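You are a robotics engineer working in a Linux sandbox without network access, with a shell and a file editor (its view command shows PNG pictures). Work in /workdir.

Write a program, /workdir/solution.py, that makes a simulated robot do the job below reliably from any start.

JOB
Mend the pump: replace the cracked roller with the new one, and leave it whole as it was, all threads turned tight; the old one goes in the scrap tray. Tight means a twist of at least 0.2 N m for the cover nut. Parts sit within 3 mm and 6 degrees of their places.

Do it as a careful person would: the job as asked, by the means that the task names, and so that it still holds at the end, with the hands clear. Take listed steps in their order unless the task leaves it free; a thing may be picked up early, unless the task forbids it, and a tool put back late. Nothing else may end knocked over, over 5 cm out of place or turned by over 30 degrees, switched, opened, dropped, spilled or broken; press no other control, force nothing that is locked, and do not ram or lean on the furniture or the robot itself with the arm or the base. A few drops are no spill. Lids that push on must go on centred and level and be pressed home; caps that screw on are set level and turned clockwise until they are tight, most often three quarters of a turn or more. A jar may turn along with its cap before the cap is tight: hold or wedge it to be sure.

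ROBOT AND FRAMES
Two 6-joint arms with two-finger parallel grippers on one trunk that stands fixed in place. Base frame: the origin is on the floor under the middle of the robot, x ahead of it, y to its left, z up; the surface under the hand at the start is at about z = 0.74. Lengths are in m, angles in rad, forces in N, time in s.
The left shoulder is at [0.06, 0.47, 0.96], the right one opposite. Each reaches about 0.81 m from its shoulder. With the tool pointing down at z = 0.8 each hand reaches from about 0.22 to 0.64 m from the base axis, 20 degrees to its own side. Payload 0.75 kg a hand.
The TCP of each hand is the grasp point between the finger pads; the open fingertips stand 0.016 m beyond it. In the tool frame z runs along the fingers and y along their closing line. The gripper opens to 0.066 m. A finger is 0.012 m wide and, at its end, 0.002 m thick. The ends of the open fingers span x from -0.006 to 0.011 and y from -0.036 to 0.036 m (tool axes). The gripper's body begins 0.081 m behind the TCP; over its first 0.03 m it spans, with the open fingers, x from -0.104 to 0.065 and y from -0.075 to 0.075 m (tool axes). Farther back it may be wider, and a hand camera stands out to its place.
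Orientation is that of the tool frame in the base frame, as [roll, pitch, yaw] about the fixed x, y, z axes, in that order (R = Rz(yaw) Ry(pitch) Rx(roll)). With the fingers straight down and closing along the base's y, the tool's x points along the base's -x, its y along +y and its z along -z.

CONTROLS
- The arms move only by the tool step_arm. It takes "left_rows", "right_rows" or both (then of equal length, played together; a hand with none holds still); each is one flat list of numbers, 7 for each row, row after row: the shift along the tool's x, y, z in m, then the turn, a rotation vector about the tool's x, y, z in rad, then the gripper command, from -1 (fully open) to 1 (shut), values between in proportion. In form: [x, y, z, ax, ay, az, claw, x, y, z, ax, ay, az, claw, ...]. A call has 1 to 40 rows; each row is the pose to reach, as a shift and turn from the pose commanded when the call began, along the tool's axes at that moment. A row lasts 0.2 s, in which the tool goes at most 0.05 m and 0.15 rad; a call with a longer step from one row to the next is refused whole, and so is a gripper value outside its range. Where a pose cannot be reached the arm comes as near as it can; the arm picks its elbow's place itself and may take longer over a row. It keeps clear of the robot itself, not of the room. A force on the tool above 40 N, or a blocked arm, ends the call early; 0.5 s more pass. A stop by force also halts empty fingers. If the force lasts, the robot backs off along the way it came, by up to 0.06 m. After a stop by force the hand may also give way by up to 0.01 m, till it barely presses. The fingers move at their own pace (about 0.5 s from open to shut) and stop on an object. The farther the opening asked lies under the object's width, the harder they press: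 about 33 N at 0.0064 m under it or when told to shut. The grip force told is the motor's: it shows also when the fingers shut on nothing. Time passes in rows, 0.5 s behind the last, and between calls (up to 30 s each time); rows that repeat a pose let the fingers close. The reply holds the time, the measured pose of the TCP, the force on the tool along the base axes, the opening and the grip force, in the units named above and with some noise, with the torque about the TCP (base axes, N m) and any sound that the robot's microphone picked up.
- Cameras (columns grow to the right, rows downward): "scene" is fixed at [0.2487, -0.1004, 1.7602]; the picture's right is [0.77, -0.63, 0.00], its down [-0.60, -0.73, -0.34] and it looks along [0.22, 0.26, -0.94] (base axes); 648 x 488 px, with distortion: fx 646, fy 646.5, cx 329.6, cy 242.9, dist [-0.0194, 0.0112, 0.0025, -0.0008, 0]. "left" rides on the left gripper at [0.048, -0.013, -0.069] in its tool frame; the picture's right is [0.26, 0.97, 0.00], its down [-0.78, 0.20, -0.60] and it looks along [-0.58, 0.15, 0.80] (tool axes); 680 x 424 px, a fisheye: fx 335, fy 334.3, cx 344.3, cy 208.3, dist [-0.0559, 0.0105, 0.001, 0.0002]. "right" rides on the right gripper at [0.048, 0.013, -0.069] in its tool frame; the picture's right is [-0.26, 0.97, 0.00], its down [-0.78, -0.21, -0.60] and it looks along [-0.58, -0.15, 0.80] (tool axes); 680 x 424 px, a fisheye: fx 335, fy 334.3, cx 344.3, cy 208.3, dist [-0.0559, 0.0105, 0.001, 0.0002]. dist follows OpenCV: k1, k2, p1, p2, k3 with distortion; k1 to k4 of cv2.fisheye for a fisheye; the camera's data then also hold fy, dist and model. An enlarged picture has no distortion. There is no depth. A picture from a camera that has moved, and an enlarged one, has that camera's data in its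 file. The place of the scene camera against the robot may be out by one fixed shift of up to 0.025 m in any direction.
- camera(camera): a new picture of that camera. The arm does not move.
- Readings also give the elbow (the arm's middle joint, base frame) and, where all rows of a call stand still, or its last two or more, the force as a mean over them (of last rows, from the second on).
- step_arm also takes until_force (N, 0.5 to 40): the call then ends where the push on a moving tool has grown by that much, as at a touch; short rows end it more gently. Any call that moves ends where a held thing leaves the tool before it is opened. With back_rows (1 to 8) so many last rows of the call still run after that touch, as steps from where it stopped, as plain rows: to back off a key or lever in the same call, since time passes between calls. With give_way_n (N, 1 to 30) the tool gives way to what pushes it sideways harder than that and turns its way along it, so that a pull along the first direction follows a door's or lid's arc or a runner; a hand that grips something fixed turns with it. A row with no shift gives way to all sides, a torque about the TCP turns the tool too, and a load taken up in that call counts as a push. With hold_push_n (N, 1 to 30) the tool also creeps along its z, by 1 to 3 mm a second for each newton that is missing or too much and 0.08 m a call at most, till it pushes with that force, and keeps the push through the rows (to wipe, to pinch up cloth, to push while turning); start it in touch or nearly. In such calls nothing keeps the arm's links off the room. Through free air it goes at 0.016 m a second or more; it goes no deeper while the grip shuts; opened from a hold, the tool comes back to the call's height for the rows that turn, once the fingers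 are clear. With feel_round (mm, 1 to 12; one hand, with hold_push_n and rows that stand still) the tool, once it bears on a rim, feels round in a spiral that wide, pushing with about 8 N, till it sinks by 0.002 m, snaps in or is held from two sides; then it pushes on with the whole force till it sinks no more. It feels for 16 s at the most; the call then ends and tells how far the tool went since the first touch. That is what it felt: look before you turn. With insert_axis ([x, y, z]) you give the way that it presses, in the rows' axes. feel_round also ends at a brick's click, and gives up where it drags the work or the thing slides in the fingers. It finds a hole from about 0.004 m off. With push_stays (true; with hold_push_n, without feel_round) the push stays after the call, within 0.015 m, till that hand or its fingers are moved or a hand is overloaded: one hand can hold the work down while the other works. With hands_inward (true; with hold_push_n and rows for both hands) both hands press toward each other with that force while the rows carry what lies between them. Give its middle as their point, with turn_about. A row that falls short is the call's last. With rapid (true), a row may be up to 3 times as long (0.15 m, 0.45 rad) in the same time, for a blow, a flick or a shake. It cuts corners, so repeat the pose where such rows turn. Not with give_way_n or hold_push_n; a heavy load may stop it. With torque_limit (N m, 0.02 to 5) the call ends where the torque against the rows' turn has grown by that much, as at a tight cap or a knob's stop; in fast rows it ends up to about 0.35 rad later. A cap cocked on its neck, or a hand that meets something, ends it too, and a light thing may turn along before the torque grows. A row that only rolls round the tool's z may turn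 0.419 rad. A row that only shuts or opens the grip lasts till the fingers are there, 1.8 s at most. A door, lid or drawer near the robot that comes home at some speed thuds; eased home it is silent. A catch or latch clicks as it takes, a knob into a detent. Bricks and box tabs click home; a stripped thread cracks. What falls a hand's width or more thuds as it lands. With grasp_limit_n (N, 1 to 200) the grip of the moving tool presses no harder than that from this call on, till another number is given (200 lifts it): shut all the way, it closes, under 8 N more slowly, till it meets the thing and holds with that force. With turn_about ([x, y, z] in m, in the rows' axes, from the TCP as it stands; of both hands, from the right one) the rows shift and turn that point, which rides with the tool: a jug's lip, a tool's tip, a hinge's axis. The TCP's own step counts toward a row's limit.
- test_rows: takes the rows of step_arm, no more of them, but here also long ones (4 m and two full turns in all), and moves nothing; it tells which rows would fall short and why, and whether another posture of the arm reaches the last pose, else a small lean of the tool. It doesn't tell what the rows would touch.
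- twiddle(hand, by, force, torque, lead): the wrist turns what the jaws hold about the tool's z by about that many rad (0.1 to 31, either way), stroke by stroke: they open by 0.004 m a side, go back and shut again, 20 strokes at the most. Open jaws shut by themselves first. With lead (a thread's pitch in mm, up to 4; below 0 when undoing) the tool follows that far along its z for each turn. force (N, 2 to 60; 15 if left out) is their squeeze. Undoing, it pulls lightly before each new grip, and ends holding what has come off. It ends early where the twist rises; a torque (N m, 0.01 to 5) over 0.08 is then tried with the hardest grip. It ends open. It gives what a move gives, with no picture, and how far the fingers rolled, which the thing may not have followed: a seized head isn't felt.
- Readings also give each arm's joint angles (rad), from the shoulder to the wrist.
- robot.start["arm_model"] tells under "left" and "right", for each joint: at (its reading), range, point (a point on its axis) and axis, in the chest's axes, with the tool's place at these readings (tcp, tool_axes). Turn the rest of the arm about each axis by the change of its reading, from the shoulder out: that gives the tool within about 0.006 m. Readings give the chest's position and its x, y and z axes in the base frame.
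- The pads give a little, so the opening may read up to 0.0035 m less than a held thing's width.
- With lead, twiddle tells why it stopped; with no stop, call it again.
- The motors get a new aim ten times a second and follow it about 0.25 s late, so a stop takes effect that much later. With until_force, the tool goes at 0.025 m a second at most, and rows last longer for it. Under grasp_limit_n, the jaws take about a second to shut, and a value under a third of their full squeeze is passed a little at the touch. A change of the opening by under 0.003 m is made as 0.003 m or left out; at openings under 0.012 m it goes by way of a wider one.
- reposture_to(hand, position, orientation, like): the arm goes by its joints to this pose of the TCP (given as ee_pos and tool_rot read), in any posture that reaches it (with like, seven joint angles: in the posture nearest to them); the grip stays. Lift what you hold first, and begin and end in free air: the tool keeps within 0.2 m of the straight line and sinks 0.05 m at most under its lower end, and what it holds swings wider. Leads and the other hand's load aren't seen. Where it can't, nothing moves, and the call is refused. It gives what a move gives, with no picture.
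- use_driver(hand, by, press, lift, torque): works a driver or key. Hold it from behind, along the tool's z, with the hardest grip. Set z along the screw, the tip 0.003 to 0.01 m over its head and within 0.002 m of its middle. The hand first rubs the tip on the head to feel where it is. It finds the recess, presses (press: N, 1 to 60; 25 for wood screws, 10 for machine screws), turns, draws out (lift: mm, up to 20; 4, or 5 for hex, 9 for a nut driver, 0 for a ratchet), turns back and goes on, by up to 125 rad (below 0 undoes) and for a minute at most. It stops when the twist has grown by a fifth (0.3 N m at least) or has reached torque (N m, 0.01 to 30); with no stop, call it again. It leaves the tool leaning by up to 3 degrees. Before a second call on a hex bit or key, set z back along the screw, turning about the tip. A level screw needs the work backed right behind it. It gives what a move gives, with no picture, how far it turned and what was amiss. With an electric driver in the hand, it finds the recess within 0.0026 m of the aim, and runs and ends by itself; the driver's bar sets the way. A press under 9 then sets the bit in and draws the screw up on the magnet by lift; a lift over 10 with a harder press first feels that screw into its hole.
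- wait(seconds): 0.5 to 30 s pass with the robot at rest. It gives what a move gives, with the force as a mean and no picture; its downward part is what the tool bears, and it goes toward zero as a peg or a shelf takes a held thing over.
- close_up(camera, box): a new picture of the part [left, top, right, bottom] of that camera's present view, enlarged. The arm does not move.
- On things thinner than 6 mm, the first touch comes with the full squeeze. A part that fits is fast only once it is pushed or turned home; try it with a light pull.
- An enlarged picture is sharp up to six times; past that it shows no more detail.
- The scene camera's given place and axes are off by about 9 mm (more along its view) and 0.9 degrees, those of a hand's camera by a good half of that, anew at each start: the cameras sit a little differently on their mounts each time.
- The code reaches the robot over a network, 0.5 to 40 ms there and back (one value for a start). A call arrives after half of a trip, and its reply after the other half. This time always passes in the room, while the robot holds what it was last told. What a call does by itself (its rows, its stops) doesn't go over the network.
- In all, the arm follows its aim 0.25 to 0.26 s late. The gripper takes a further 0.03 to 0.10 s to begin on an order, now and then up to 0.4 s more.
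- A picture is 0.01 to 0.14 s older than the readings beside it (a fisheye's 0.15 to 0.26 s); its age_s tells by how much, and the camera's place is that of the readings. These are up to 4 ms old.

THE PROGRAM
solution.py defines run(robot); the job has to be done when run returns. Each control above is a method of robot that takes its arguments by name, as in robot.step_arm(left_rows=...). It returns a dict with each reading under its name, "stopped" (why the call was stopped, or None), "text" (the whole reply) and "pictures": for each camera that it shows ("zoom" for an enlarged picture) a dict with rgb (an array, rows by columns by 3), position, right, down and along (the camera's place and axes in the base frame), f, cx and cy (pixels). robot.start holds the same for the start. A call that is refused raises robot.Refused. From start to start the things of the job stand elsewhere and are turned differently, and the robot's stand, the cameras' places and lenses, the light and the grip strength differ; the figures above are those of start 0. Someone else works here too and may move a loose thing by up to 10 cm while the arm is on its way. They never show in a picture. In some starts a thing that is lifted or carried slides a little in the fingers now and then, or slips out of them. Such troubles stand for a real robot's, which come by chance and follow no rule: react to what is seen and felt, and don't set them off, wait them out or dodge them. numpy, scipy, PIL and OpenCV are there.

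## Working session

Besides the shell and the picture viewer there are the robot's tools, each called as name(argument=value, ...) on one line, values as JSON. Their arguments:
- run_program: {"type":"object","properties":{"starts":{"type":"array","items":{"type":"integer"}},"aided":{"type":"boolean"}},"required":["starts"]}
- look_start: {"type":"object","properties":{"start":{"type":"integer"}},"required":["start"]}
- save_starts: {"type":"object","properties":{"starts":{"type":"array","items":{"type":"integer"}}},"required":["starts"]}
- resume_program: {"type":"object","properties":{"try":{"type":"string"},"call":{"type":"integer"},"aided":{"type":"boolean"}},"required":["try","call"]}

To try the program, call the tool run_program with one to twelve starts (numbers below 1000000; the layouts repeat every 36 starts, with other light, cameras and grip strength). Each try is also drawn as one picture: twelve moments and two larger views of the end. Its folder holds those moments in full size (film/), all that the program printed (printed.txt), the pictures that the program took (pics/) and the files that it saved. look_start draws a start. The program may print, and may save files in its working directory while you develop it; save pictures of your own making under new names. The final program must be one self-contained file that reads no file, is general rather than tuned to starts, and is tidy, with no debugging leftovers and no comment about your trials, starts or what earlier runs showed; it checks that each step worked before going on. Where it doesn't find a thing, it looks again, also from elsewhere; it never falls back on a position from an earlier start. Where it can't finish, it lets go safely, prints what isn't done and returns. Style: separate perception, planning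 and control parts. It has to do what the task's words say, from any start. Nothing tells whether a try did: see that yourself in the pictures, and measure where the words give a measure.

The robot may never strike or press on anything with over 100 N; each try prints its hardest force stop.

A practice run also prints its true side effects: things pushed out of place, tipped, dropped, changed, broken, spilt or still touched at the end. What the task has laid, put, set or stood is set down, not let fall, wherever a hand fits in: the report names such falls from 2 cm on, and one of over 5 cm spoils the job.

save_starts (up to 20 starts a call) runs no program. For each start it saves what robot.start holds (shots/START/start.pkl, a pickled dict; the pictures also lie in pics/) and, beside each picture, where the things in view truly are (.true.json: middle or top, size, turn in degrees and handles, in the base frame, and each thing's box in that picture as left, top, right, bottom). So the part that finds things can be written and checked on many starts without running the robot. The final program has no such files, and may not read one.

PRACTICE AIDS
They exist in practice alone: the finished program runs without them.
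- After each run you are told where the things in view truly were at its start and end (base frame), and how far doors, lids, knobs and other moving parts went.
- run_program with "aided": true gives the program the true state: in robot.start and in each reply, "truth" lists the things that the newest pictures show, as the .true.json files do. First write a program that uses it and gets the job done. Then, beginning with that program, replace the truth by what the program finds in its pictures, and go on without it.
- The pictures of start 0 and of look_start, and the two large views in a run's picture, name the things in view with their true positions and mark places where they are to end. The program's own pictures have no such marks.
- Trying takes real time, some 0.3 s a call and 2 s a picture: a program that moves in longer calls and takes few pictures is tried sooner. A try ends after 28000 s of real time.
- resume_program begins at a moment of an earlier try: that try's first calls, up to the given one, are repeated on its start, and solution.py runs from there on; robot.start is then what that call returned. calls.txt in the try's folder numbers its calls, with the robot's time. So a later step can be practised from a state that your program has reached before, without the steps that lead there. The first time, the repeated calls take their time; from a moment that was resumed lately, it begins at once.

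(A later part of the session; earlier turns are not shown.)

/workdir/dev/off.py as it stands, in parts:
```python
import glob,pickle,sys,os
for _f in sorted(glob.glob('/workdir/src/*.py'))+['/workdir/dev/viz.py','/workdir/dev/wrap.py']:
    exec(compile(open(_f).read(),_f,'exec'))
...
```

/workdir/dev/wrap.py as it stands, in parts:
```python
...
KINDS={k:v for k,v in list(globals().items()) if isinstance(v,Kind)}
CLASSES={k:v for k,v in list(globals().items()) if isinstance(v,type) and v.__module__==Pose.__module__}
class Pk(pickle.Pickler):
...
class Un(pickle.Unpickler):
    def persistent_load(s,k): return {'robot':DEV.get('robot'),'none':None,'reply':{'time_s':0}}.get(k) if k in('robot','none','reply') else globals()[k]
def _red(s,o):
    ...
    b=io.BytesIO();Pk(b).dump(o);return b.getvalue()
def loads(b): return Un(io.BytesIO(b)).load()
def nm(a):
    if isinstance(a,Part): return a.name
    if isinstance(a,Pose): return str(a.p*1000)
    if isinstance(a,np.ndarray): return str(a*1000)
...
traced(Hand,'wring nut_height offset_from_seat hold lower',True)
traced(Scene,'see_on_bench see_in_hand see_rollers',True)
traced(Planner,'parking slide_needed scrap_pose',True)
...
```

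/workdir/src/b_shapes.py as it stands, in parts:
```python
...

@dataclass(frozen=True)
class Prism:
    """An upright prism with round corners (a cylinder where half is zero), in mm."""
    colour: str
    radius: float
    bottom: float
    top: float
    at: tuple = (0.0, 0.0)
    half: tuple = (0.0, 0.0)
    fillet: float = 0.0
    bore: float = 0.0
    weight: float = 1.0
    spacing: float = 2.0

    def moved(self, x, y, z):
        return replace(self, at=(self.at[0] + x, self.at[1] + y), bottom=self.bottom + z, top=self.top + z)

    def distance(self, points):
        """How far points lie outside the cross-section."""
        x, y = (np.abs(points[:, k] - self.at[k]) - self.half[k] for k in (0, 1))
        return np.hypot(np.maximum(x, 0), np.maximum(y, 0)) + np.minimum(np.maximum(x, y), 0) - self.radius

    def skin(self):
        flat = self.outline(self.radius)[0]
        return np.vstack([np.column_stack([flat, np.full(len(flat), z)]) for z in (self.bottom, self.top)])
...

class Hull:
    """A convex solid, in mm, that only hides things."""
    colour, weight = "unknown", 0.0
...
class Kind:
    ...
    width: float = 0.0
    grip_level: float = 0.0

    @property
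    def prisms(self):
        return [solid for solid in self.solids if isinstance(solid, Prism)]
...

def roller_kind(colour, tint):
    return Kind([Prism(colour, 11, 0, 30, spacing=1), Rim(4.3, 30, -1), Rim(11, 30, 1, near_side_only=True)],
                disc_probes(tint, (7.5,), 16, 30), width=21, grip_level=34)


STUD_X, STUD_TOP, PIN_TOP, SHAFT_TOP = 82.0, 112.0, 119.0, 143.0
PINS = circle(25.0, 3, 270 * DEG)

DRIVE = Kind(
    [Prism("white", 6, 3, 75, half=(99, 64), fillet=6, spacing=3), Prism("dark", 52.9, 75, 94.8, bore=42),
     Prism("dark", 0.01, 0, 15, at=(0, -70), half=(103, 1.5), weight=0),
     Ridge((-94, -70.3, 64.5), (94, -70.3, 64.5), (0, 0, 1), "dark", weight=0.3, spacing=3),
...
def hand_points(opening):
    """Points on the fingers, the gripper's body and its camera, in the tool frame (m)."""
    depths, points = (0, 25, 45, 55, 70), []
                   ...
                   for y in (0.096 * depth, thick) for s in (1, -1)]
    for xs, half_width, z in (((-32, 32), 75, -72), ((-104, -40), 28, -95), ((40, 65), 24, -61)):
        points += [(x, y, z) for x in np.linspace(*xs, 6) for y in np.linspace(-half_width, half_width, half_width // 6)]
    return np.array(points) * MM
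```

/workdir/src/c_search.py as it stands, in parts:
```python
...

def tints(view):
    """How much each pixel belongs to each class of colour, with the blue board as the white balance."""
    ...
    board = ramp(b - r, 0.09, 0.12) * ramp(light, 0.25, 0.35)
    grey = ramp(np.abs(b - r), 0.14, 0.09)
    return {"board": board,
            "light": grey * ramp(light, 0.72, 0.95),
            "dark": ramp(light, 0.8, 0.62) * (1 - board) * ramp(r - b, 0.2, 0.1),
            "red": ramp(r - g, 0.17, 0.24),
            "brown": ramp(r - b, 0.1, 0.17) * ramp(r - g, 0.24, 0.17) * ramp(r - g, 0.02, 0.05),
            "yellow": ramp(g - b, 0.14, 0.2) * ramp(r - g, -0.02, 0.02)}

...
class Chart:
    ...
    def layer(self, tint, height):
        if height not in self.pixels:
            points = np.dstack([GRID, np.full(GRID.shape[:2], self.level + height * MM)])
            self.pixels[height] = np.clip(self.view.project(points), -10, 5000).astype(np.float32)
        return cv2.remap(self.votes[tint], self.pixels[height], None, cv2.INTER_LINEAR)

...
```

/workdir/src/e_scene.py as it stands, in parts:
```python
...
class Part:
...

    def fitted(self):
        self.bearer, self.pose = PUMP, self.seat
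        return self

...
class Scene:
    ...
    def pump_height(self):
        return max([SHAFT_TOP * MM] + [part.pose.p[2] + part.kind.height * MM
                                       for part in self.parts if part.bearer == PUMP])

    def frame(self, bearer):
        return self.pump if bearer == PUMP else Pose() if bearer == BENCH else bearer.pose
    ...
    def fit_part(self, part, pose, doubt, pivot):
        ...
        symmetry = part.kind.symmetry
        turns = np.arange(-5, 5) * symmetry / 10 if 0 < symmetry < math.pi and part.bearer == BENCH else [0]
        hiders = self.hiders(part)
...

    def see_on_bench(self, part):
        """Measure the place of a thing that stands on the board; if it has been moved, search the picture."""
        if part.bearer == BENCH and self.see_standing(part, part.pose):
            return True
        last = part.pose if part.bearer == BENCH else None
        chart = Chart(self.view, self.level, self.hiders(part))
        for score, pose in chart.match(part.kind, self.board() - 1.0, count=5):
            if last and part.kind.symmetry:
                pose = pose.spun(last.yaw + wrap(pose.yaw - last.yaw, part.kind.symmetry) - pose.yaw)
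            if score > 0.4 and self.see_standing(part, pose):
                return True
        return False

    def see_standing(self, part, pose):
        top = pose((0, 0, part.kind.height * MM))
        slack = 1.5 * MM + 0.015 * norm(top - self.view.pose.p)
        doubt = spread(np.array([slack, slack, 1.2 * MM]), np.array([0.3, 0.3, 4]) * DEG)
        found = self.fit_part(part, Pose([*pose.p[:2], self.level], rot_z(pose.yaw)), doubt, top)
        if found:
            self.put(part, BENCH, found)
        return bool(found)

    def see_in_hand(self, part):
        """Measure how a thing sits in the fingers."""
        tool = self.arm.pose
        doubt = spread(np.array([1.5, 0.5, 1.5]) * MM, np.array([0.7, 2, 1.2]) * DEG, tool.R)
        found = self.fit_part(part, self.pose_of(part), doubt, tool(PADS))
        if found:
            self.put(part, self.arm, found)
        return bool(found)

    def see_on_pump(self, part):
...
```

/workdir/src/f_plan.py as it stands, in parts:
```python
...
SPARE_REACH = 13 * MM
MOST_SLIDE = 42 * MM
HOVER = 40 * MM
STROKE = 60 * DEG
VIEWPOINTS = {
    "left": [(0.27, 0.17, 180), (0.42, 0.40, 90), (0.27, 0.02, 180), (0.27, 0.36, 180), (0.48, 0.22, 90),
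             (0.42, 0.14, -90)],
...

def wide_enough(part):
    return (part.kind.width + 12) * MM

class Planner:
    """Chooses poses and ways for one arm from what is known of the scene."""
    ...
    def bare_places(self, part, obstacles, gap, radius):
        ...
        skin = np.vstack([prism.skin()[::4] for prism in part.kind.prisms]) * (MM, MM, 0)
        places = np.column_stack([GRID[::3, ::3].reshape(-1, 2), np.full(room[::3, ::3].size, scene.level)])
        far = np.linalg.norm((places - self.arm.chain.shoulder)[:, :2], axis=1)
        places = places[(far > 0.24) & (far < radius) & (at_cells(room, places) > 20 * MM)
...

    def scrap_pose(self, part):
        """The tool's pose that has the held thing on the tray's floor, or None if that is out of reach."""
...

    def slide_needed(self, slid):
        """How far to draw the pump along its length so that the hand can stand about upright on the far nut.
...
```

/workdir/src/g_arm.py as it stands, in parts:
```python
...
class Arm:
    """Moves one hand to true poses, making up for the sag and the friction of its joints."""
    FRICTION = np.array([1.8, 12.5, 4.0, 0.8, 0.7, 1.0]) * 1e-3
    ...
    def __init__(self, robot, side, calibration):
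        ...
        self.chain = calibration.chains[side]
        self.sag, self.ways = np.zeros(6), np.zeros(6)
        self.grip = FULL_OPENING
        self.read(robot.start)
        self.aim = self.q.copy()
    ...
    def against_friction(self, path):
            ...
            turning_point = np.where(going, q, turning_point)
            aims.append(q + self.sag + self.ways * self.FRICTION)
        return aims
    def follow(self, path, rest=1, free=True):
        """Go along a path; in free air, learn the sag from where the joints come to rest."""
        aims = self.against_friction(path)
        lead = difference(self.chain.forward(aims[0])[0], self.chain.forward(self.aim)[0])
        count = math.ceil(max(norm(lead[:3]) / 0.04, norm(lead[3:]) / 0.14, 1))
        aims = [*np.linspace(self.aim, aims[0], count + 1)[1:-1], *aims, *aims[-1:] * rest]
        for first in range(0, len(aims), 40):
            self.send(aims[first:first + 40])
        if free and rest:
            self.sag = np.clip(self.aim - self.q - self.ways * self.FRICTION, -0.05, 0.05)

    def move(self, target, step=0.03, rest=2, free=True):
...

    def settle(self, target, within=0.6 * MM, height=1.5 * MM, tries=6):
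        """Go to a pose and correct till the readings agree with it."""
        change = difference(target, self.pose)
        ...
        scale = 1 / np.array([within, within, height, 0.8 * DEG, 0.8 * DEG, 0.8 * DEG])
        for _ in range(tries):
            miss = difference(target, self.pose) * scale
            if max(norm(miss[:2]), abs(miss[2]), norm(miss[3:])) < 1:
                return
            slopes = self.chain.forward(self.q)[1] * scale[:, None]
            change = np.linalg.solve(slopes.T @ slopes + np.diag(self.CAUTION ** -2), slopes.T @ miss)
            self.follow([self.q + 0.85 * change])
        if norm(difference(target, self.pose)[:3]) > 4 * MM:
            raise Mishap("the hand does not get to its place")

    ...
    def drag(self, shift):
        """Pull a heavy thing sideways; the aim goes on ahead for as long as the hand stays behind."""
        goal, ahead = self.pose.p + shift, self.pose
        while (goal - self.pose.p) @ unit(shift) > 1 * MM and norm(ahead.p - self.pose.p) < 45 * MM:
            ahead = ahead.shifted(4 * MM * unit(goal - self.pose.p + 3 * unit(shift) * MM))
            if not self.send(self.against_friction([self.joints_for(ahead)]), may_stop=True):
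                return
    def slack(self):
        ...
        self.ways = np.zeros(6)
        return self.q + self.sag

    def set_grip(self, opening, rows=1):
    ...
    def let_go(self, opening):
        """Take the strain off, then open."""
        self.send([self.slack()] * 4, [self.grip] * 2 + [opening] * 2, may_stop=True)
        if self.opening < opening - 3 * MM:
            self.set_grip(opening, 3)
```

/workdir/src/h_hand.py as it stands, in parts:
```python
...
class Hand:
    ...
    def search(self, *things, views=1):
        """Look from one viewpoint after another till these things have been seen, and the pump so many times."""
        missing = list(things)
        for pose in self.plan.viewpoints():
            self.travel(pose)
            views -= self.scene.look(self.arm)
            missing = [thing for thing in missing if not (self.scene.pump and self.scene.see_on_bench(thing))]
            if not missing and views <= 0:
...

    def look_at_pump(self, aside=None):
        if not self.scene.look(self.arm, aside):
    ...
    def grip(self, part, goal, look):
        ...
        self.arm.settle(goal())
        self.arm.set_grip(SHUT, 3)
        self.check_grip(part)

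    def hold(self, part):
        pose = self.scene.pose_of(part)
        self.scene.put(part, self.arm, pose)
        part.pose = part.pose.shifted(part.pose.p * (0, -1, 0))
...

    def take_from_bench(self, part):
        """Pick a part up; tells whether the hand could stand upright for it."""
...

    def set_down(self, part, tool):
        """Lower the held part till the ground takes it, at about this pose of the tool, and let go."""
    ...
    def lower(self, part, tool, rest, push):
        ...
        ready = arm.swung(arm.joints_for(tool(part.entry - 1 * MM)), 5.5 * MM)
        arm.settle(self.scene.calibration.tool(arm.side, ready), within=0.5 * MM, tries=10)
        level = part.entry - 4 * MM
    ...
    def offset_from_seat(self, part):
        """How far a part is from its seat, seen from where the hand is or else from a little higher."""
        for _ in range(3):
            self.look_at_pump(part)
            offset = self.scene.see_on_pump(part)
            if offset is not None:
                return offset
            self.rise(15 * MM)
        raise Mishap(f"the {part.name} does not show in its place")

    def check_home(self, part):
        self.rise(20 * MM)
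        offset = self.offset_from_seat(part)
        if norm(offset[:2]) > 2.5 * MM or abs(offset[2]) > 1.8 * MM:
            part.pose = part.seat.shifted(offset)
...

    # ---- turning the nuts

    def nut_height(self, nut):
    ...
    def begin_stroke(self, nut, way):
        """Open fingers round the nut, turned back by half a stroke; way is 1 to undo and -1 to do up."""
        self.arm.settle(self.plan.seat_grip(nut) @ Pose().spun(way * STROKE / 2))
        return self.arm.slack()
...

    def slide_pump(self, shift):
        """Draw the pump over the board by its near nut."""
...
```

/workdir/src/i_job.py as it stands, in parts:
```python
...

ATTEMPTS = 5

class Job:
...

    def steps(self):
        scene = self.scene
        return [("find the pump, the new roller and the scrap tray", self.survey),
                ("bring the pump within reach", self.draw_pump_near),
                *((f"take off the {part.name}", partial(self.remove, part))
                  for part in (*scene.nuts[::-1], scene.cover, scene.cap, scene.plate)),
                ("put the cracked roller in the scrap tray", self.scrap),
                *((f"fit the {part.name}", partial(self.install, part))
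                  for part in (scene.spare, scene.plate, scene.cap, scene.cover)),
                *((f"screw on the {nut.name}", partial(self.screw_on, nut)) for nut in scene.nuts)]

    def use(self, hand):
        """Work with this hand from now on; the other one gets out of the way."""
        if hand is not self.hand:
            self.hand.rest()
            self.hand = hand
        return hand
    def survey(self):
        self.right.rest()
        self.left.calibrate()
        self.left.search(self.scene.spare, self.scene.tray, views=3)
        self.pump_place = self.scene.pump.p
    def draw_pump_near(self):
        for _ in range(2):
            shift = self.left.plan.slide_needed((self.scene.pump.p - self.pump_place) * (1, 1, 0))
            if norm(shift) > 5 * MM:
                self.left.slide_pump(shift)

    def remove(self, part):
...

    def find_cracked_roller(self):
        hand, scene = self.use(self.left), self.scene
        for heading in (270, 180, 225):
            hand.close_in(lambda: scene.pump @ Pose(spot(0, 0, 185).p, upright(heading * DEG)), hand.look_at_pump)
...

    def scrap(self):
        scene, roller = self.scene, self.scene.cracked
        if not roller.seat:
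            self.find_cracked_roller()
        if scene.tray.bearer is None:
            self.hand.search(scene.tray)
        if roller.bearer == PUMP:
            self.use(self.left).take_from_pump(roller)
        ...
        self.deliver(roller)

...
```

```bash
cd /workdir
python3 - <<'EOF'
import re
def sub(path,a,b,n=1):
    s=open(path).read();assert s.count(a)>=1,(path,a);open(path,'w').write(s.replace(a,b) if n==0 else s.replace(a,b,n))
g='src/g_arm.py'
sub(g,'''"""Moves one hand to true poses, making up for the sag and the friction of its joints."""''','''"""Moves one hand to true poses, making up for the friction of its joints."""''')
sub(g,"        self.sag, self.ways = np.zeros(6), np.zeros(6)\n        self.grip = FULL_OPENING\n","        self.ways, self.grip = np.zeros(6), FULL_OPENING\n")
sub(g,"aims.append(q + self.sag + self.ways * self.FRICTION)","aims.append(q + self.ways * self.FRICTION)")
sub(g,'''        """Go along a path; in free air, learn the sag from where the joints come to rest."""
        aims = self.against_friction(path)
        lead = difference(self.chain.forward(aims[0])[0], self.chain.forward(self.aim)[0])
        count = math.ceil(max(norm(lead[:3]) / 0.04, norm(lead[3:]) / 0.14, 1))
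        aims = [*np.linspace(self.aim, aims[0], count + 1)[1:-1], *aims, *aims[-1:] * rest]
        for first in range(0, len(aims), 40):
            self.send(aims[first:first + 40])
        if free and rest:
            self.sag = np.clip(self.aim - self.q - self.ways * self.FRICTION, -0.05, 0.05)
''','''        """Go along a path. In free air, further rows are reckoned from where the joints have come to rest."""
        aims = self.against_friction(path)
        aims = [*self.steps_to(aims[0])[:-1], *aims, *aims[-1:] * rest]
        for first in range(0, len(aims), 40):
            self.send(aims[first:first + 40])
        if free and rest:
            self.aim = self.q + self.ways * self.FRICTION

    def steps_to(self, aim):
        gap = difference(self.chain.forward(aim)[0], self.chain.forward(self.aim)[0])
        count = math.ceil(max(norm(gap[:3]) / 0.03, norm(gap[3:]) / 0.14, 1))
        return list(np.linspace(self.aim, aim, count + 1)[1:])
''')
sub(g,'''    def settle(self, target, within=0.6 * MM, height=1.5 * MM, tries=6):
        """Go to a pose and correct till the readings agree with it."""''','''    def settle(self, target, within=0.6 * MM, height=1.5 * MM, patience=4):
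        """Go to a pose and correct till the readings agree with it; after some tries, less will do."""''')
sub(g,'''        for _ in range(tries):
            miss = difference(target, self.pose) * scale
            if max(norm(miss[:2]), abs(miss[2]), norm(miss[3:])) < 1:
                return
''','''        for allowed in (*np.ones(patience), *np.geomspace(1.2, 4.5, 8)):
            miss = difference(target, self.pose) * scale
            if max(norm(miss[:2]), abs(miss[2]), norm(miss[3:])) < allowed:
                return
''')
sub(g,'''        if norm(difference(target, self.pose)[:3]) > 4 * MM:
            raise Mishap("the hand does not get to its place")''','''        raise Mishap("the hand does not get to its place")''')
sub(g,'''        goal, ahead = self.pose.p + shift, self.pose
        while (goal - self.pose.p) @ unit(shift) > 1 * MM and norm(ahead.p - self.pose.p) < 45 * MM:
            ahead = ahead.shifted(4 * MM * unit(goal - self.pose.p + 3 * unit(shift) * MM))
''','''        goal, ahead, way = self.pose.p + shift, self.pose, unit(shift)
        while (goal - self.pose.p) @ way > 1 * MM and norm(ahead.p - self.pose.p) < 45 * MM:
            ahead = ahead.shifted(4 * MM * way)
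''')
sub(g,"        return self.q + self.sag\n","        return self.q\n")
sub(g,'''        self.send([self.slack()] * 4, [self.grip] * 2 + [opening] * 2, may_stop=True)
''','''        aims = self.steps_to(self.slack())
        self.send(aims + aims[-1:] * 3, [self.grip] * (len(aims) + 1) + [opening] * 2, may_stop=True)
''')
h='src/h_hand.py'
sub(h,"within=0.5 * MM, tries=10)","within=0.5 * MM, patience=8)")
sub(h,"self.arm.settle(self.plan.seat_grip(nut) @ Pose().spun(way * STROKE / 2))","self.arm.settle(self.plan.seat_grip(nut) @ Pose().spun(way * STROKE / 2), height=2 * MM, patience=3)")
s=open(h).read();i=s.index("    def slide_pump")
open(h,'w').write(s[:i]+'''    def tow_pump(self, nut, shift):
        """Draw or push the pump over the board by one of its nuts."""
        self.over_seat(nut)
        self.grip(nut, lambda: self.plan.seat_grip(nut), lambda: self.look_at_pump(nut))
        start = self.arm.pose
        self.arm.drag(shift)
        self.arm.let_go(wide_enough(nut))
        self.scene.pump = towed(self.scene.pump, nut, (self.arm.pose.p - start.p) * (1, 1, 0))
        self.scene.calibration.doubt_pump(4 * MM, 3 * DEG, self.scene.pump)
        self.rise(HOVER)
        self.look_at_pump()
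''')
f='src/f_plan.py'
sub(f,"MOST_SLIDE = 42 * MM\n","MOST_TOW, NEAR_ITS_PLACE = 75 * MM, 38 * MM\n")
sub(f,'''class Planner:''','''def towed(pump, nut, shift):
    """The pump's pose after one of its nuts has been moved; its other end trails like a cart's axle."""
    hitch = pump(nut.seat.p * (1, 1, 0))
    drawbar = 1.8 * (hitch - pump.p)
    return pump.turned(np.cross(drawbar, shift) * UP / (drawbar @ drawbar), hitch).shifted(shift)


class Planner:''')
s=open(f).read();i=s.index("    def slide_needed")
open(f,'w').write(s[:i]+'''    def tow(self, place):
        """A nut by which to draw the pump nearer and the shift; None if the hand can stand upright on the far nut.

        The pump stays near its first place and clear of the things on the board.
        """
        scene, chain = self.scene, self.arm.chain
        near, far = scene.nuts
        if chain.spare_reach(self.upright_grip(far)) > SPARE_REACH - 7 * MM:
            return None
        room = self.hand_room(self.seat_grip(far), wide_enough(far), self.obstacles(far), scene.board())
        nut = far if room > 2 * MM else near
        way = rot_z(self.inward(scene.pose_of(nut).p))[:, 0]
        grip, rim = scene.pump.inverse() @ self.upright_grip(far), DRIVE.solids[0].skin() * (MM, MM, 0)
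        things = scene.loose_bodies((BENCH,))
        gap = min(12 * MM, clearance(scene.pump(rim), things).min())
        for length in np.arange(1, MOST_TOW / MM) * MM:
            pump = towed(scene.pump, nut, length * way)
            if (chain.spare_reach(pump @ grip) > SPARE_REACH + 4 * MM or norm((pump.p - place)[:2]) > MOST_TOW
                    or clearance(pump(rim), things).min() < gap):
                break
        return (nut, length * way) if length > 5 * MM else None
''')
j='src/i_job.py'
sub(j,'''        for _ in range(2):
            shift = self.left.plan.slide_needed((self.scene.pump.p - self.pump_place) * (1, 1, 0))
            if norm(shift) > 5 * MM:
                self.left.slide_pump(shift)
''','''        for _ in range(3):
            tow = self.left.plan.tow(self.pump_place)
            if tow:
                self.left.tow_pump(*tow)

    def put_pump_back(self):
        """If the pump had to be drawn a long way, push it back and make sure of the nut that it was pushed by."""
        nut, way = self.scene.nuts[0], (self.pump_place - self.scene.pump.p) * (1, 1, 0)
        if norm(way) > NEAR_ITS_PLACE:
            self.left.tow_pump(nut, way - 10 * MM * unit(way))
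            nut.checked = False
''')
EOF
grep -n 'sag\|slide' src/*.py dev/wrap.py | cut -c1-160
```

```text
src/d_calib.py:11:    For each arm: six joint offsets, the sag of three joints and six errors of the camera's mount.
dev/wrap.py:87:        r=s.reply;DEV['sends'].append((s.side,r['time_s'],s.aim,s.q,s.force,s.torque,s.sag,s.ways,s.opening));DEV['truth']=r.get('truth',DEV['tru
dev/wrap.py:119:traced(Hand,'search take_from_pump take_from_bench set_down park put_in_pump unscrew run_down tighten slide_pump draw_off')
dev/wrap.py:122:traced(Planner,'parking slide_needed scrap_pose',True)
```

```bash
cd /workdir && cat > dev/ed.py <<'EOF'
def sub(path,a,b):
    path='/workdir/src/'+path if '/' not in path else path
    s=open(path).read();assert s.count(a)==1,(path,s.count(a),a);open(path,'w').write(s.replace(a,b))
def between(path,a,b,new):
    path='/workdir/src/'+path if '/' not in path else path
    s=open(path).read();i=s.index(a);j=s.index(b,i) if b else len(s);open(path,'w').write(s[:i]+new+s[j:])
EOF
cd dev && python3 - <<'EOF'
from ed import *
# ---- shapes: a roller on its side
sub('b_shapes.py','''class Hull:
''','''@dataclass(frozen=True)
class Barrel:
    """An upright cylinder laid on its side, along x."""
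    prism: Prism
    weight: float = 1.0

    @property
    def colour(self):
        return self.prism.colour

    @property
    def pose(self):
        return Pose((-self.prism.top / 2, 0, self.prism.radius), rot((0, math.pi / 2, 0)))

    def edges(self, eye):
        points, normals = self.prism.edges(self.pose.inverse()(eye))
        return self.pose(points), normals @ self.pose.R.T

    def hit(self, eye, rays):
        return self.prism.hit(self.pose.inverse()(eye), rays @ self.pose.R)


class Hull:
''')
sub('b_shapes.py','''    grip_level: float = 0.0

''','''    grip_level: float = 0.0
    lying: "Kind" = None

''')
between('b_shapes.py','def roller_kind','STUD_X,','''def roller_kind(colour, tint):
    body = Prism(colour, 11, 0, 30, spacing=1)
    lying = Kind([Barrel(body), Prism("glass", 1, 0, 22, half=(14, 10), weight=0)],
                 [Probe(tint, 1, (18,), mirrored((3, 2), (10, 2), (3, 6), (10, 6))),
                  Probe("board", 1, (0, 11, 22), mirrored((20, 3), (20, 8), (4, 16), (12, 16)))],
                 symmetry=math.pi, width=21, grip_level=20)
    return Kind([body, Rim(4.3, 30, -1), Rim(11, 30, 1, near_side_only=True)],
                disc_probes(tint, (7.5,), 16, 30), width=21, grip_level=34, lying=lying)


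''')
sub('b_shapes.py','''((-32, 32), 75, -72), ((-104, -40), 28, -95), ((40, 65), 24, -61)):
        points += [(x, y, z) for x in np.linspace(*xs, 6) for y in np.linspace(-half_width, half_width, half_width // 6)]
''','''((-32, 32), 75, -72), ((-104, -40), 28, -95), ((40, 65), 24, -61)):
        ys = np.linspace(-half_width, half_width, half_width // 6)
        points += [(x, y, z) for x in np.linspace(*xs, 6) for y in ys]
    points += [(*xy, z) for xy in circle(55, 10) for z in (-130, -165, -200, -235)]
''')
sub('b_shapes.py',"""Points on the fingers, the gripper's body and its camera, in""","""Points on the fingers, the gripper's body, its camera and the wrist, in""")
EOF
cat viz.py | head -40; sed -n 1,30p t26.py
```

```text
import sys;sys.path.insert(0,'/workdir')
from mont import mont
def overlay(view,bodies,others=(),scale=1,crop=None,gamma=1.0,reach=3):
    im=np.ascontiguousarray((255*(view.rgb/255)**gamma).astype(np.uint8)[:,:,::-1])
    x0,y0=0,0
    if crop is not None: x0,y0=crop[:2]; im=im[crop[1]:crop[3],crop[0]:crop[2]]
    im=cv2.resize(im,None,fx=scale,fy=scale,interpolation=cv2.INTER_CUBIC)
    for b in bodies:
        c=visible_contour(b,[o for o in list(bodies)+list(others) if o is not b],view)
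        if len(c)==0: continue
        px,n=image_frame(c,b.pose,view)
        off,tr=find_edges(c,px,n,view,reach)
        for p,o,t in zip(px,off,tr):
            col=(0,255,0) if abs(o)<1 and t>.1 else (0,0,255)
            cv2.circle(im,tuple(int(v*16) for v in (p-(x0,y0)+.5)*scale-.5),14,col,-1,cv2.LINE_AA,4)
    return im
# share of part fits over recorded looks: true place vs wrong place
import off
from off import *
import re,random,collections
off.LOGF=open('/dev/null','w')
rng=np.random.default_rng(0);R=collections.defaultdict(list)
for d in sys.argv[1:]:
    L=open('/workdir/runs/%s/log.txt'%d).read().split('\n');n=0;todo=[]
    for l in L:
        m=re.search(r'# look (\d+)',l)
        if m:n=int(m[1])
        m=re.search(r'= (see_in_hand|see_on_bench|offset_from_seat) ([a-z ]+) -> (\S+)',l)
        if m and ('nut' not in m[2] or n%3==0): todo.append((n,m[1],m[2]))
    for n,f,name in todo:
        j,sc=replay(d,n);part=[p for p in sc.parts if p.name==name][0]
        if part.bearer is None or part.kind is TRAY: continue
        def once():
            DEV['fits']=[]
            {'see_in_hand':sc.see_in_hand,'see_on_bench':lambda p:sc.see_standing(p,p.pose),'offset_from_seat':sc.see_on_pump}[f](part)
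            return max(DEV['fits'],key=lambda f:f.count)
        keep=part.pose;a=once();part.pose=keep
        ang=rng.uniform(0,6.28);sh=np.array([math.cos(ang),math.sin(ang),0])*rng.uniform(.018,.04)
        sc.put(part,part.bearer,sc.pose_of(part).shifted(sh));sc_pose=sc.pose_of(part);b=once()
        if norm(b.pose.p-a.pose.p)<.003: b.share=b.count=0
        R[name.replace('new ','').replace('left ','').replace('right ',''),f].append((a.share,a.count,b.share,b.count,d[-2:],n))
for k,v in sorted(R.items()):
    print(k,len(v),'low',' '.join('%.2f/%d(%s:%d)'%(x[0],x[1],x[4],x[5]) for x in sorted(v)[:4]),'| med %.2f'%np.median([x[0] for x in v]),'| false',' '.join('%.2f/%d'%x[2:4] for x in sorted([x for x in v if x[3]>=12],key=lambda x:-x[2])[:3]))
```

```bash
cd /workdir/dev && python3 - <<'EOF'
from ed import *
sub('c_search.py','''    grey = ramp(np.abs(b - r), 0.14, 0.09)
''','''    grey = ramp(np.abs(b - r), 0.14, 0.09)
    yellow = ramp(g - b, 0.14, 0.2) * ramp(r - g, -0.02, 0.02)
''')
sub('c_search.py','''ramp(r - g, 0.02, 0.05),
            "yellow": ramp(g - b, 0.14, 0.2) * ramp(r - g, -0.02, 0.02)}''','''ramp(r - g, 0.02, 0.05) * (1 - yellow),
            "yellow": yellow}''')
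sub('e_scene.py','''    def fitted(self):
        self.bearer, self.pose = PUMP, self.seat
''','''    def __post_init__(self):
        self.standing = self.kind

    def fitted(self):
        self.kind, self.bearer, self.pose = self.standing, PUMP, self.seat
''')
between('e_scene.py','    def see_on_bench','    def see_in_hand','''    def see_on_bench(self, part):
        """Measure the place of a thing on the board; if it has been moved or has fallen, search the picture."""
        if part.bearer == BENCH and self.see_resting(part, part.pose):
            return True
        chart, was = Chart(self.view, self.level, self.hiders(part)), part.kind
        for kind in filter(None, (part.standing, part.pose and part.standing.lying)):
            part.kind = kind
            for score, pose in chart.match(kind, self.board() - 1.0, count=5):
                if part.bearer == BENCH and kind.symmetry:
                    pose = pose.spun(part.pose.yaw + wrap(pose.yaw - part.pose.yaw, kind.symmetry) - pose.yaw)
                if score > 0.4 and self.see_resting(part, pose):
                    return True
        part.kind = was
        return False

    def see_resting(self, part, pose):
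        top = pose((0, 0, part.kind.height * MM))
        slack = 1.5 * MM + 0.015 * norm(top - self.view.pose.p)
        doubt = spread(np.array([slack, slack, 1.2 * MM]), np.array([0.3, 0.3, 4]) * DEG)
        found = self.fit_part(part, Pose([*pose.p[:2], self.level], rot_z(pose.yaw)), doubt, top)
        if found:
            self.put(part, BENCH, found)
        return bool(found)

    def see_scrap(self):
        """Whether the brown roller shows in the tray."""
        brown = Chart(self.view, self.level, [self.fingers()]).layer("brown", 22) > 0.3
        inside = TRAY.solids[0].distance(self.tray.pose.inverse()(cell_points(self.level)[brown]) / MM) < 0
        return inside.sum() * CELL ** 2 > (12 * MM) ** 2

''')
sub('e_scene.py',"if 0 < symmetry < math.pi and part.bearer == BENCH else [0]","if 0 < symmetry < math.pi and part.bearer in (BENCH, None) else [0]")
sub('c_search.py','''def tints(view):''','''def cell_points(height):
    return np.dstack([GRID, np.full(GRID.shape[:2], height)])


def tints(view):''')
sub('c_search.py','''            points = np.dstack([GRID, np.full(GRID.shape[:2], self.level + height * MM)])
            self.pixels[height] = np.clip(self.view.project(points), -10, 5000).astype(np.float32)
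''','''            pixels = self.view.project(cell_points(self.level + height * MM))
            self.pixels[height] = np.clip(pixels, -10, 5000).astype(np.float32)
''')
sub('f_plan.py',"        places = np.column_stack([GRID[::3, ::3].reshape(-1, 2), np.full(room[::3, ::3].size, scene.level)])\n","        places = cell_points(scene.level)[::3, ::3].reshape(-1, 3)\n")
EOF
grep -n 'see_standing' ../src/*.py; sed -n '/def fit_part/,/return None/p' ../src/e_scene.py
```

```text
    def fit_part(self, part, pose, doubt, pivot):
        """The pose at which the part shows near this one or, more plainly, somewhat farther off; else None."""
        symmetry = part.kind.symmetry
        turns = np.arange(-5, 5) * symmetry / 10 if 0 < symmetry < math.pi and part.bearer in (BENCH, None) else [0]
        hiders = self.hiders(part)
        for doubt, least in ((doubt, 0.6), (9 * doubt, 0.72)):
            fit = max((fit_body(Body(part.kind.solids, pose.spun(turn)), hiders, [self.view], doubt, pivot,
                                rounds(doubt, self.view, pivot)) for turn in turns), key=lambda fit: fit.count)
            if fit.share > least and fit.count >= 20 and fit.surprise(doubt) < 30:
                return fit.pose
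        return None
```

```bash
cd /workdir/dev && python3 - <<'EOF'
from ed import *
between('e_scene.py','''        return max([SHAFT_TOP * MM]''','    def frame(','''        """The top of the pump, with any lost part taken to be in it."""
        return max([SHAFT_TOP * MM] + [(part.seat if part.lost else part.pose).p[2] + part.kind.height * MM
                                       for part in self.parts if part.bearer == PUMP or part.lost and part.seat])

''')
sub('e_scene.py','''    def fitted(self):''','''    @property
    def lost(self):
        return self.bearer is None and self.pose is not None

    def fitted(self):''')
sub('e_scene.py','''        """Whether the brown roller shows in the tray."""''','''        """Whether the cracked roller's brown shows in the tray."""''')
sub('e_scene.py','''        return inside.sum() * CELL ** 2 > (12 * MM) ** 2
''','''        if inside.sum() * CELL ** 2 > (12 * MM) ** 2:
            self.cracked.bearer = self.tray
        return self.cracked.bearer is self.tray

    def see_loose(self, part):
        return self.see_on_bench(part) or (part is self.cracked and self.see_scrap())
''')
# ---- planning
sub('f_plan.py',"STROKE = 60 * DEG\n","STROKE = 60 * DEG\nSTEEP = 38 * DEG\n")
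sub('f_plan.py','''def wide_enough(part):''','''def end_grip(pose, heading, lean):
    """The tool's pose for holding a lying roller near one end; the other end points along the heading."""
    heading = pose.yaw + math.pi * round((heading - pose.yaw) / math.pi)
    tool = Pose(pose.p + rot_z(heading) @ (-10 * MM, 0, 24 * MM), upright(heading))
    return tool.turned(tool.R[:, 1] * lean, tool(PADS))


def wide_enough(part):''')
sub('f_plan.py','''    def scrap_pose(self, part):''','''    def turning_place(self, roller):
        """The tool's pose for laying a held roller where the hand can lean steeply toward either end of it."""
        obstacles, board = self.obstacles(roller), self.scene.board()
        for pose in self.bare_places(roller, obstacles, 40 * MM, 0.5):
            tool = pose @ roller.pose.inverse()
            tools = (tool, end_grip(pose, tool.yaw, STEEP), end_grip(pose, tool.yaw, -STEEP))
            if (all(self.hand_room(each, wide_enough(roller), obstacles, board) > 8 * MM for each in tools)
                    and all(self.reaches(each) and self.reaches(each.raised(0.18)) for each in tools)):
                return tool
        raise Mishap(f"there is no room to stand up the {roller.name}")

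    def scrap_pose(self, part):''')
# ---- hand
sub('h_hand.py','''        missing = list(things)
        for pose''','''        self.calibrate()
        missing = list(things)
        for pose''')
sub('h_hand.py',"self.scene.pump and self.scene.see_on_bench(thing))]","self.scene.pump and self.scene.see_loose(thing))]")
sub('h_hand.py','''    def look_at_pump(self, aside=None):''','''    def find(self, part):
        """Look for a lost part on the board, and failing that on its pin or stud."""
        try:
            self.search(part)
        except Mishap:
            if not part.seat:
                raise
            self.over_seat(part.fitted())
            part.pose = part.seat.raised(self.offset_from_seat(part)[2])

    def look_at_pump(self, aside=None):''')
sub('h_hand.py','''        self.arm.set_grip(SHUT, 3)
        self.check_grip(part)

    def hold''','''        self.arm.set_grip(SHUT, 3)
        if self.arm.opening < part.kind.width * MM / 2:
            part.bearer = None
        self.check_grip(part)

    def hold''')
between('h_hand.py','    def take_from_bench','    def set_down','''    def take_from_bench(self, part, choose=None):
        """Pick a part up, by the best grasp or by one chosen for its pose; tells whether the hand stood upright."""
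        def goal():
            nonlocal chosen, seen, kind
            if part.kind is not kind or norm(part.pose.p - seen.p) > 6 * MM:
                chosen, seen, kind = (choose or partial(self.plan.grasp, part))(part.pose), part.pose, part.kind
            if not chosen:
                raise Mishap(f"there is no way to get at the {part.name}")
            turn = wrap(part.pose.yaw - seen.yaw, kind.symmetry) if kind.symmetry else 0
            return chosen.turned(UP * turn, seen.p).shifted(part.pose.p - seen.p)

        chosen = seen = kind = None
        self.arm.set_grip(wide_enough(part))
        self.close_in(lambda: goal().raised(HOVER), lambda: self.look_at(part))
        self.grip(part, goal, lambda: self.look_at(part))
        self.hold(part)
        self.rise(25 * MM)
        self.check_grip(part)
        return angle_between(chosen.axis, -UP) < 3 * DEG

    def stand_up(self, roller):
        """Lay the held roller down, take it by one end with the hand leaning, and set it down leaning the other way."""
        laying = self.plan.turning_place(roller)
        self.set_down(roller, laying)
        self.take_from_bench(roller, lambda pose: end_grip(pose, laying.yaw, STEEP))
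        lying, tool = self.scene.pose_of(roller), self.arm.pose
        foot = lying((math.copysign(15 * MM, lying.R[:, 0] @ tool.axis), 0, 11 * MM))
        roller.kind = roller.standing
        self.scene.put(roller, self.arm, Pose(foot, swing(UP, unit(lying((0, 0, 11 * MM)) - foot))))
        tool = tool.turned(-2 * STEEP * tool.R[:, 1], tool(PADS))
        self.set_down(roller, tool.raised(self.scene.level + 3 * MM - tool(roller.pose.p)[2]))

''')
sub('h_hand.py','''            self.rise(15 * MM)
        raise Mishap(f"the {part.name} does not show in its place")''','''            self.rise(15 * MM)
        part.bearer = None
        raise Mishap(f"the {part.name} does not show in its place")''')
sub('h_hand.py','''    # ---- turning the nuts
''','''    def get_clear(self):
        """After a mishap: leave a held part on its pin or stud or else on the board, and look at the pump afresh."""
        arm, held = self.arm, self.scene.held_by(self.arm)
        if held:
            arm.set_grip(SHUT, 2)
            foot = self.scene.pump.inverse()(self.scene.pose_of(held).p)
            if arm.opening < held.kind.width * MM / 2:
                held.bearer = None
            elif norm((foot - held.seat.p)[:2]) < 8 * MM and foot[2] < held.entry - 2 * MM:
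                held.fitted()
        if not self.scene.held_by(arm):
            arm.let_go(max(arm.opening, 36 * MM))
        self.search()
        if self.scene.held_by(arm):
            self.park(held)

    # ---- turning the nuts
''')
# ---- job
between('i_job.py','    def steps(self):','    def use(','''    def steps(self):
        scene = self.scene
        near, far = scene.nuts
        return [("find the pump, the new roller and the scrap tray", self.survey),
                ("bring the pump within reach", self.draw_pump_near),
                *((f"take off the {part.name}", partial(self.remove, part))
                  for part in (far, near, scene.cover, scene.cap, scene.plate)),
                ("put the cracked roller in the scrap tray", self.scrap),
                *((f"fit the {part.name}", partial(self.install, part))
                  for part in (scene.spare, scene.plate, scene.cap, scene.cover)),
                (f"put on the {near.name}", partial(self.put_on, near)),
                (f"screw on the {far.name}", partial(self.screw_on, far)),
                ("leave the pump near its place", self.put_pump_back),
                (f"tighten the {near.name}", partial(self.screw_on, near))]

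''')
sub('i_job.py',"        self.left.calibrate()\n        self.left.search(","        self.left.search(")
between('i_job.py','    def put_pump_back','    def find_cracked_roller','''    def put_pump_back(self):
        way = (self.pump_place - self.scene.pump.p) * (1, 1, 0)
        if norm(way) > NEAR_ITS_PLACE:
            self.left.tow_pump(self.scene.nuts[0], way)

    def remove(self, part):
        if part.bearer == PUMP:
            if part.kind is NUT:
                self.left.unscrew(part)
            self.left.take_from_pump(part)
            self.left.park(part)

''')
between('i_job.py','    def scrap(self):','    def attempt','''    def scrap(self):
        roller = self.scene.cracked
        if not roller.seat:
            self.find_cracked_roller()
        if roller.bearer == PUMP:
            self.left.take_from_pump(roller)
        elif roller.bearer == BENCH:
            self.pick_with_nearer_hand(roller)
        if roller.bearer is self.left.arm and not self.left.plan.scrap_pose(roller):
            self.left.park(roller, self.right.plan)
            self.pick_with_nearer_hand(roller)
        if roller.bearer is self.hand.arm:
            self.deliver(roller)
        self.use(self.left)

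    def pick_with_nearer_hand(self, roller):
        if self.right.plan.grasp(roller, roller.pose):
            self.use(self.right).search(roller, views=2)
        self.hand.take_from_bench(roller)

    def deliver(self, roller):
        hand, tray = self.hand, self.scene.tray

        def goal():
            tool = hand.plan.scrap_pose(roller)
            if not tool:
                raise Mishap("the scrap tray is out of reach")
            return tool

        hand.travel(hand.plan.within_reach(goal().raised(90 * MM)))
        hand.look_at(tray)
        hand.set_down(roller, goal())
        roller.bearer = None
        hand.look_at(tray)
        if not self.scene.see_scrap():
            raise Mishap("the cracked roller does not show in the tray")

    def fetch(self, part):
        """Get a part into the hand, the right way up and with the hand upright over it."""
        if part.bearer == PUMP:
            return self.left.take_from_pump(part)
        for _ in range(3):
            upright_hand = self.left.take_from_bench(part)
            if part.kind is not part.standing:
                self.left.stand_up(part)
            elif upright_hand:
                return None
            else:
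                self.left.park(part)
        raise Mishap(f"there is no good hold on the {part.name}")

    def install(self, part):
        self.fetch(part)
        self.left.put_in_pump(part, push=(12 if part.kind is CAP else 6) * MM)
        self.left.check_home(part)

    def put_on(self, nut):
        if nut.bearer == PUMP:
            self.left.over_seat(nut)
        else:
            self.fetch(nut)
            self.left.put_in_pump(nut, above_seat=THREAD)
        self.left.run_down(nut)

    def screw_on(self, nut):
        self.put_on(nut)
        self.left.tighten(nut)
        self.left.check_home(nut)

    def recover(self):
        """Get clear after a mishap and find what has been lost."""
        self.hand.get_clear()
        self.use(self.left)
        for part in self.scene.parts[::-1]:
            if part.lost:
                self.left.find(part)

''')
sub('i_job.py',"self.attempt(self.recover)","self.attempt(self.hand.get_clear)")
sub('i_job.py','''        hand, scene = self.use(self.left), self.scene
        for heading''','''        hand, scene = self.left, self.scene
        for heading''')
sub('i_job.py',"ATTEMPTS = 5","ATTEMPTS = 6")
w='/workdir/dev/wrap.py'
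sub(w,"s.torque,s.sag,s.ways","s.torque,0*s.ways,s.ways")
sub(w,"tighten slide_pump draw_off","tighten tow_pump draw_off stand_up find get_clear")
sub(w,"parking slide_needed scrap_pose","parking tow scrap_pose turning_place")
sub(w,"see_on_bench see_in_hand see_rollers","see_on_bench see_in_hand see_rollers see_scrap")
sub(w,"CLASSES={","KINDS.update({k+'.lying':v.lying for k,v in KINDS.items() if v.lying})\nCLASSES={")
sub(w,"if k in('robot','none','reply') else globals()[k]","if k in('robot','none','reply') else KINDS.get(k) or globals()[k]")
sub(w,"def loads(b): return Un(io.BytesIO(b)).load()","""def loads(b):
    o=Un(io.BytesIO(b)).load()
    for p in (o[0] if isinstance(o,tuple) else o).scene.parts: p.__dict__.setdefault('standing',p.kind)
    return o""")
sub(w,"    if isinstance(a,Part): return a.name\n","    if isinstance(a,Part): return a.name+('' if a.kind is a.standing else '(lying)')\n    if isinstance(a,tuple): return ' '.join(map(nm,a))\n")
EOF
sed -n '/def attempt/,$p' ../src/i_job.py; cat t17.py
```

```text
    def attempt(self, step):
        """Try a step some times; gives the reason why it failed, or None."""
        reason = None
        for _ in range(ATTEMPTS):
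            try:
                if reason:
                    self.recover()
                return step()
            except (Mishap, self.scene.robot.Refused) as mishap:
                reason = str(mishap)
        return reason

    def run(self):
        steps = self.steps()
        for number, (name, step) in enumerate(steps):
            reason = self.attempt(step)
            if reason:
                print(f"Could not {name}: {reason}. Not done: {'; '.join(name for name, _ in steps[number:])}.")
                self.attempt(self.hand.get_clear)
                break
        else:
            print("The pump is mended and closed, and the cracked roller is in the scrap tray.")
        self.attempt(self.hand.rest)


def run(robot):
    Job(robot).run()
exec(open('/workdir/dev/off.py').read())
LOGF=open('/dev/null','w');ims=[]
def tp(t): return Pose(t.get('centre',t.get('top'))[:2]+[.75],rot_z(t['yaw']*DEG))
for s in map(int,sys.argv[1:]) if sys.argv[1:] else range(36):
    j,st=at_start(s);sc=j.scene;arm=j.left.arm;g=truth(s);P=j.left.plan;t0=time.time()
    sc.pump=tp(g('pump drive')[0]);sc.calibration.doubt_pump(0,0,sc.pump)
    sc.put(sc.spare,BENCH,tp([t for t in g('roller') if t['centre'][2]<0.8][0]));sc.put(sc.tray,BENCH,tp((g('scrap') or g('scrap tray'))[0]))
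    B=tp(g('blue kit board')[0]) if g('blue kit board') else None
    if B is None:
        v=View(st['pictures']['scene']);fl=Chart(v,.75,[]).layer('board',0);sc.floor=fl;bd=sc.board()
    else:
        l=B.inverse()(np.dstack([GRID,GRID[...,:1]*0]));bd=(abs(l[...,0])<.297)&(abs(l[...,1])<.157)
    pts=np.column_stack([GRID.reshape(-1,2),np.full(GRID.size//2,.75)])
    sc.floor=np.where(bd&(clearance(pts,P.obstacles()).reshape(bd.shape)>.012),1.,-1.)
    out=[s];d=P.slide_needed(np.zeros(3));out.append('slide %s'%(d@sc.pump.R*1000)[:2].round() if norm(d) else '');sc.pump=sc.pump.shifted(d);out.append("lean %.1f"%(angle_between(P.seat_grip(sc.nuts[1]).axis,-UP)/DEG))
    def hold(p,h=j.left,T=None):
        T=T or h.plan.seat_grip(p);h.arm.q=wrap(h.arm.joints_for(T));sc.put(p,h.arm,sc.pose_of(p))
    far=0
    try:
        for p in (*sc.nuts[::-1],sc.cover,sc.cap,sc.plate):
            if not P.reaches(P.seat_grip(p),.01): out.append('UNREACH '+p.name)
            hold(p);sc.put(p,BENCH,P.parking(p));far=max(far,norm(p.pose.p[:2]-(.06,.47)))
        sc.cracked.seat=spot(0,-25,82);sc.cracked.fitted();sc.parts+=[Part('r',ROLLER,spot(*q,82)).fitted() for q in PINS[1:]];hold(sc.cracked)
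        T=P.scrap_pose(sc.cracked)
        if T: out.append('L%d'%(angle_between(T.axis,-UP)/DEG))
        else:
            q=P.parking(sc.cracked,j.right.plan);out.append('hand%d'%(angle_between(q.axis,UP)/DEG));sc.put(sc.cracked,BENCH,Pose(q.p));T=j.right.plan.grasp(sc.cracked,sc.cracked.pose);out.append('Rg%d'%(angle_between(T.axis,-UP)/DEG));hold(sc.cracked,j.right,T)
            T=j.right.plan.scrap_pose(sc.cracked);out.append('R%d'%(angle_between(T.axis,-UP)/DEG) if T else 'NO R');sc.put(sc.cracked,BENCH,Pose(q.p))
        T=P.grasp(sc.spare,sc.spare.pose);out.append('spare %d h%d room %d'%(angle_between(T.axis,-UP)/DEG,wrap(T.yaw-P.inward(T.p))/DEG,1000*P.hand_room(T,.033,P.obstacles(sc.spare),sc.board())) if T else 'NO SPARE GRASP')
    except Mishap as e: out.append(str(e))
    print(*out,'far %d'%(far*1000),'%.0fs'%(time.time()-t0))
    im=np.dstack([sc.board()*150+50,bd*0+50,bd*0+50]).astype(np.uint8)
    for b,c in [(b,(255,255,255)) for b in P.obstacles()]: im[clearance(pts,[b]).reshape(bd.shape)<0]=c
    im[np.abs(np.linalg.norm(GRID-(.06,.47),axis=2)-.58)<.002]=(0,0,255)
    im=np.ascontiguousarray(im[30:180,50:300][::-1,::-1]);cv2.putText(im,str(s),(3,14),0,.5,(0,255,0));ims.append(im)
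mont(ims,6,250)
```

```bash
cd /workdir/dev && python3 - <<'EOF'
from ed import *
between('i_job.py','''        elif roller.bearer == BENCH:
            self.pick_with_nearer_hand''','    def deliver','''        elif roller.bearer == BENCH and self.left.plan.grasp(roller, roller.pose):
            self.left.take_from_bench(roller)
        if roller.bearer is self.left.arm and not self.left.plan.scrap_pose(roller):
            self.left.park(roller, self.right.plan)
        if roller.bearer == BENCH:
            self.use(self.right).search(roller, views=2)
            self.right.take_from_bench(roller)
        if roller.bearer is self.hand.arm:
            self.deliver(roller)
        self.use(self.left)

''')
sub('/workdir/dev/t17.py','''d=P.slide_needed(np.zeros(3));out.append('slide %s'%(d@sc.pump.R*1000)[:2].round() if norm(d) else '');sc.pump=sc.pump.shifted(d);''','''p0=sc.pump
    for _ in range(3):
        d=P.tow(p0.p)
        if d: sc.pump=towed(sc.pump,*d);out.append('tow %s %d -> %d mm %d deg'%(d[0].name[:5],norm(d[1])*1000,norm(sc.pump.p-p0.p)*1000,(sc.pump.yaw-p0.yaw)/DEG))
    ''')
EOF
grep -n -B22 -A6 'no way to get' ../runs/026_start100/log.txt | cut -c1-150 | grep -v '\. fit'; python3 t17.py 8 11 12 14 15 18 24 26 27 28 29 31 35
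```

```text
196-= scrap_pose cracked roller -> None TRUE [  2. -25. 129.] y-1 t0 | est [  1.6 -24.6 129.8] y0 t0.4
197-> park cracked roller . t=599
198- = parking cracked roller . -> [354.  117.  750.4] cpu 5.3 TRUE [  2. -25. 129.] y-1 t0 | est [  1.6 -24.6 129.8] y0 t0.4
199- > set_down cracked roller [353.9 116.9 784.2] t=599
200-  v off [-0.7  2.3 -1.4] z 33.3 F [-2.8  3.2  1.3] w 20.7
201-  v off [-0.5  2.1  0.5] z 33.2 F [-4.3  5.3  5.3] w 20.7
202-  v off [0.4 1.8 2.4] z 33.1 F [-4.   4.9  8.5] w 20.7
203-  v off [0.5 1.6 4.3] z 33.0 F [-6.2  8.4 13.2] w 20.7
204- # look 40 False 2 0.91/53 d[ 0.2 -0.5  0. ] [ 0.  -0.  -0.2]
206- = see_on_bench cracked roller -> True TRUE [ -44. -111.    0.] y-6 t0 | est [ -43.3 -111.7    2. ] y-5 t0.0
207-mount 0.87
208-mount 1.00
209-> search cracked roller t=636
210- # look 41 True 1 1.00/153 d[ -8.9  -3.4 -16.1] [ 0.8  4.7 -1.1]
212- = see_on_bench cracked roller -> True TRUE [ -44. -111.    0.] y-6 t0 | est [ -42.8 -112.2   -0.3] y-5 t0.1
213- # look 42 True 1 0.96/447 d[1.4 3.3 7.1] [0.9 0.7 0.8]
214-> take_from_bench cracked roller t=644
215- # look 43 False 3 0.99/59 d[0.6 1.8 3.6] [ 0.3  0.1 -0.2]
217- = see_on_bench cracked roller -> True TRUE [ -44. -111.    0.] y-6 t0 | est [ -43.2 -108.2    0.1] y-7 t0.0
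218:MISHAP Mishap('there is no way to get at the cracked roller') t=653
219-> search t=655
220- # look 44 False 4 0.36/80 d[ 14.6 -10.6   0.4] [-0.1 -0.  10.7]
221- # look 45 True 1 0.99/377 d[-0.   0.7  0.7] [0.1 0.1 0.1]
222-STEP 7 put the cracked roller in the scrap tray t=664.8
223-> take_from_bench cracked roller t=669
224- # look 46 False 2 0.81/57 d[-1.  -1.  -0.2] [ 0.1 -0.  -0.6]
8 tow left  41 -> 39 mm 5 deg lean 0.0 hand0 Rg0 R18 spare 0 h0 room 24 far 521 5s
11 lean 1.0 L21 spare 0 h0 room 12 far 528 3s
12 tow left  34 -> 31 mm 5 deg lean 0.0 hand0 Rg0 R2 spare 0 h0 room 26 far 449 10s
14 lean 0.0 hand0 Rg0 R0 spare 0 h0 room 26 far 527 7s
15 lean 0.0 hand0 Rg0 R0 spare 0 h0 room 31 far 570 5s
18 lean 0.0 hand0 Rg0 R0 spare 4 h-78 room 8 far 549 2s
24 lean 0.0 L32 spare 7 h35 room 1 far 528 6s
26 lean 0.0 L14 spare 0 h-144 room 4 far 489 6s
27 lean 2.0 hand0 Rg0 R0 spare 0 h0 room 40 far 520 3s
28 tow left  55 -> 54 mm 4 deg lean 0.0 hand0 Rg0 R29 spare 0 h0 room 24 far 556 12s
29 tow right 25 -> 16 mm -8 deg lean 0.0 hand0 Rg0 R0 spare 0 h0 room 16 far 478 3s
31 lean 0.0 hand0 Rg0 R0 spare 0 h0 room 26 far 517 3s
35 tow left  48 -> 45 mm 8 deg lean 0.0 hand0 Rg0 R1 spare 16 h-6 room 12 far 489 3s
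```

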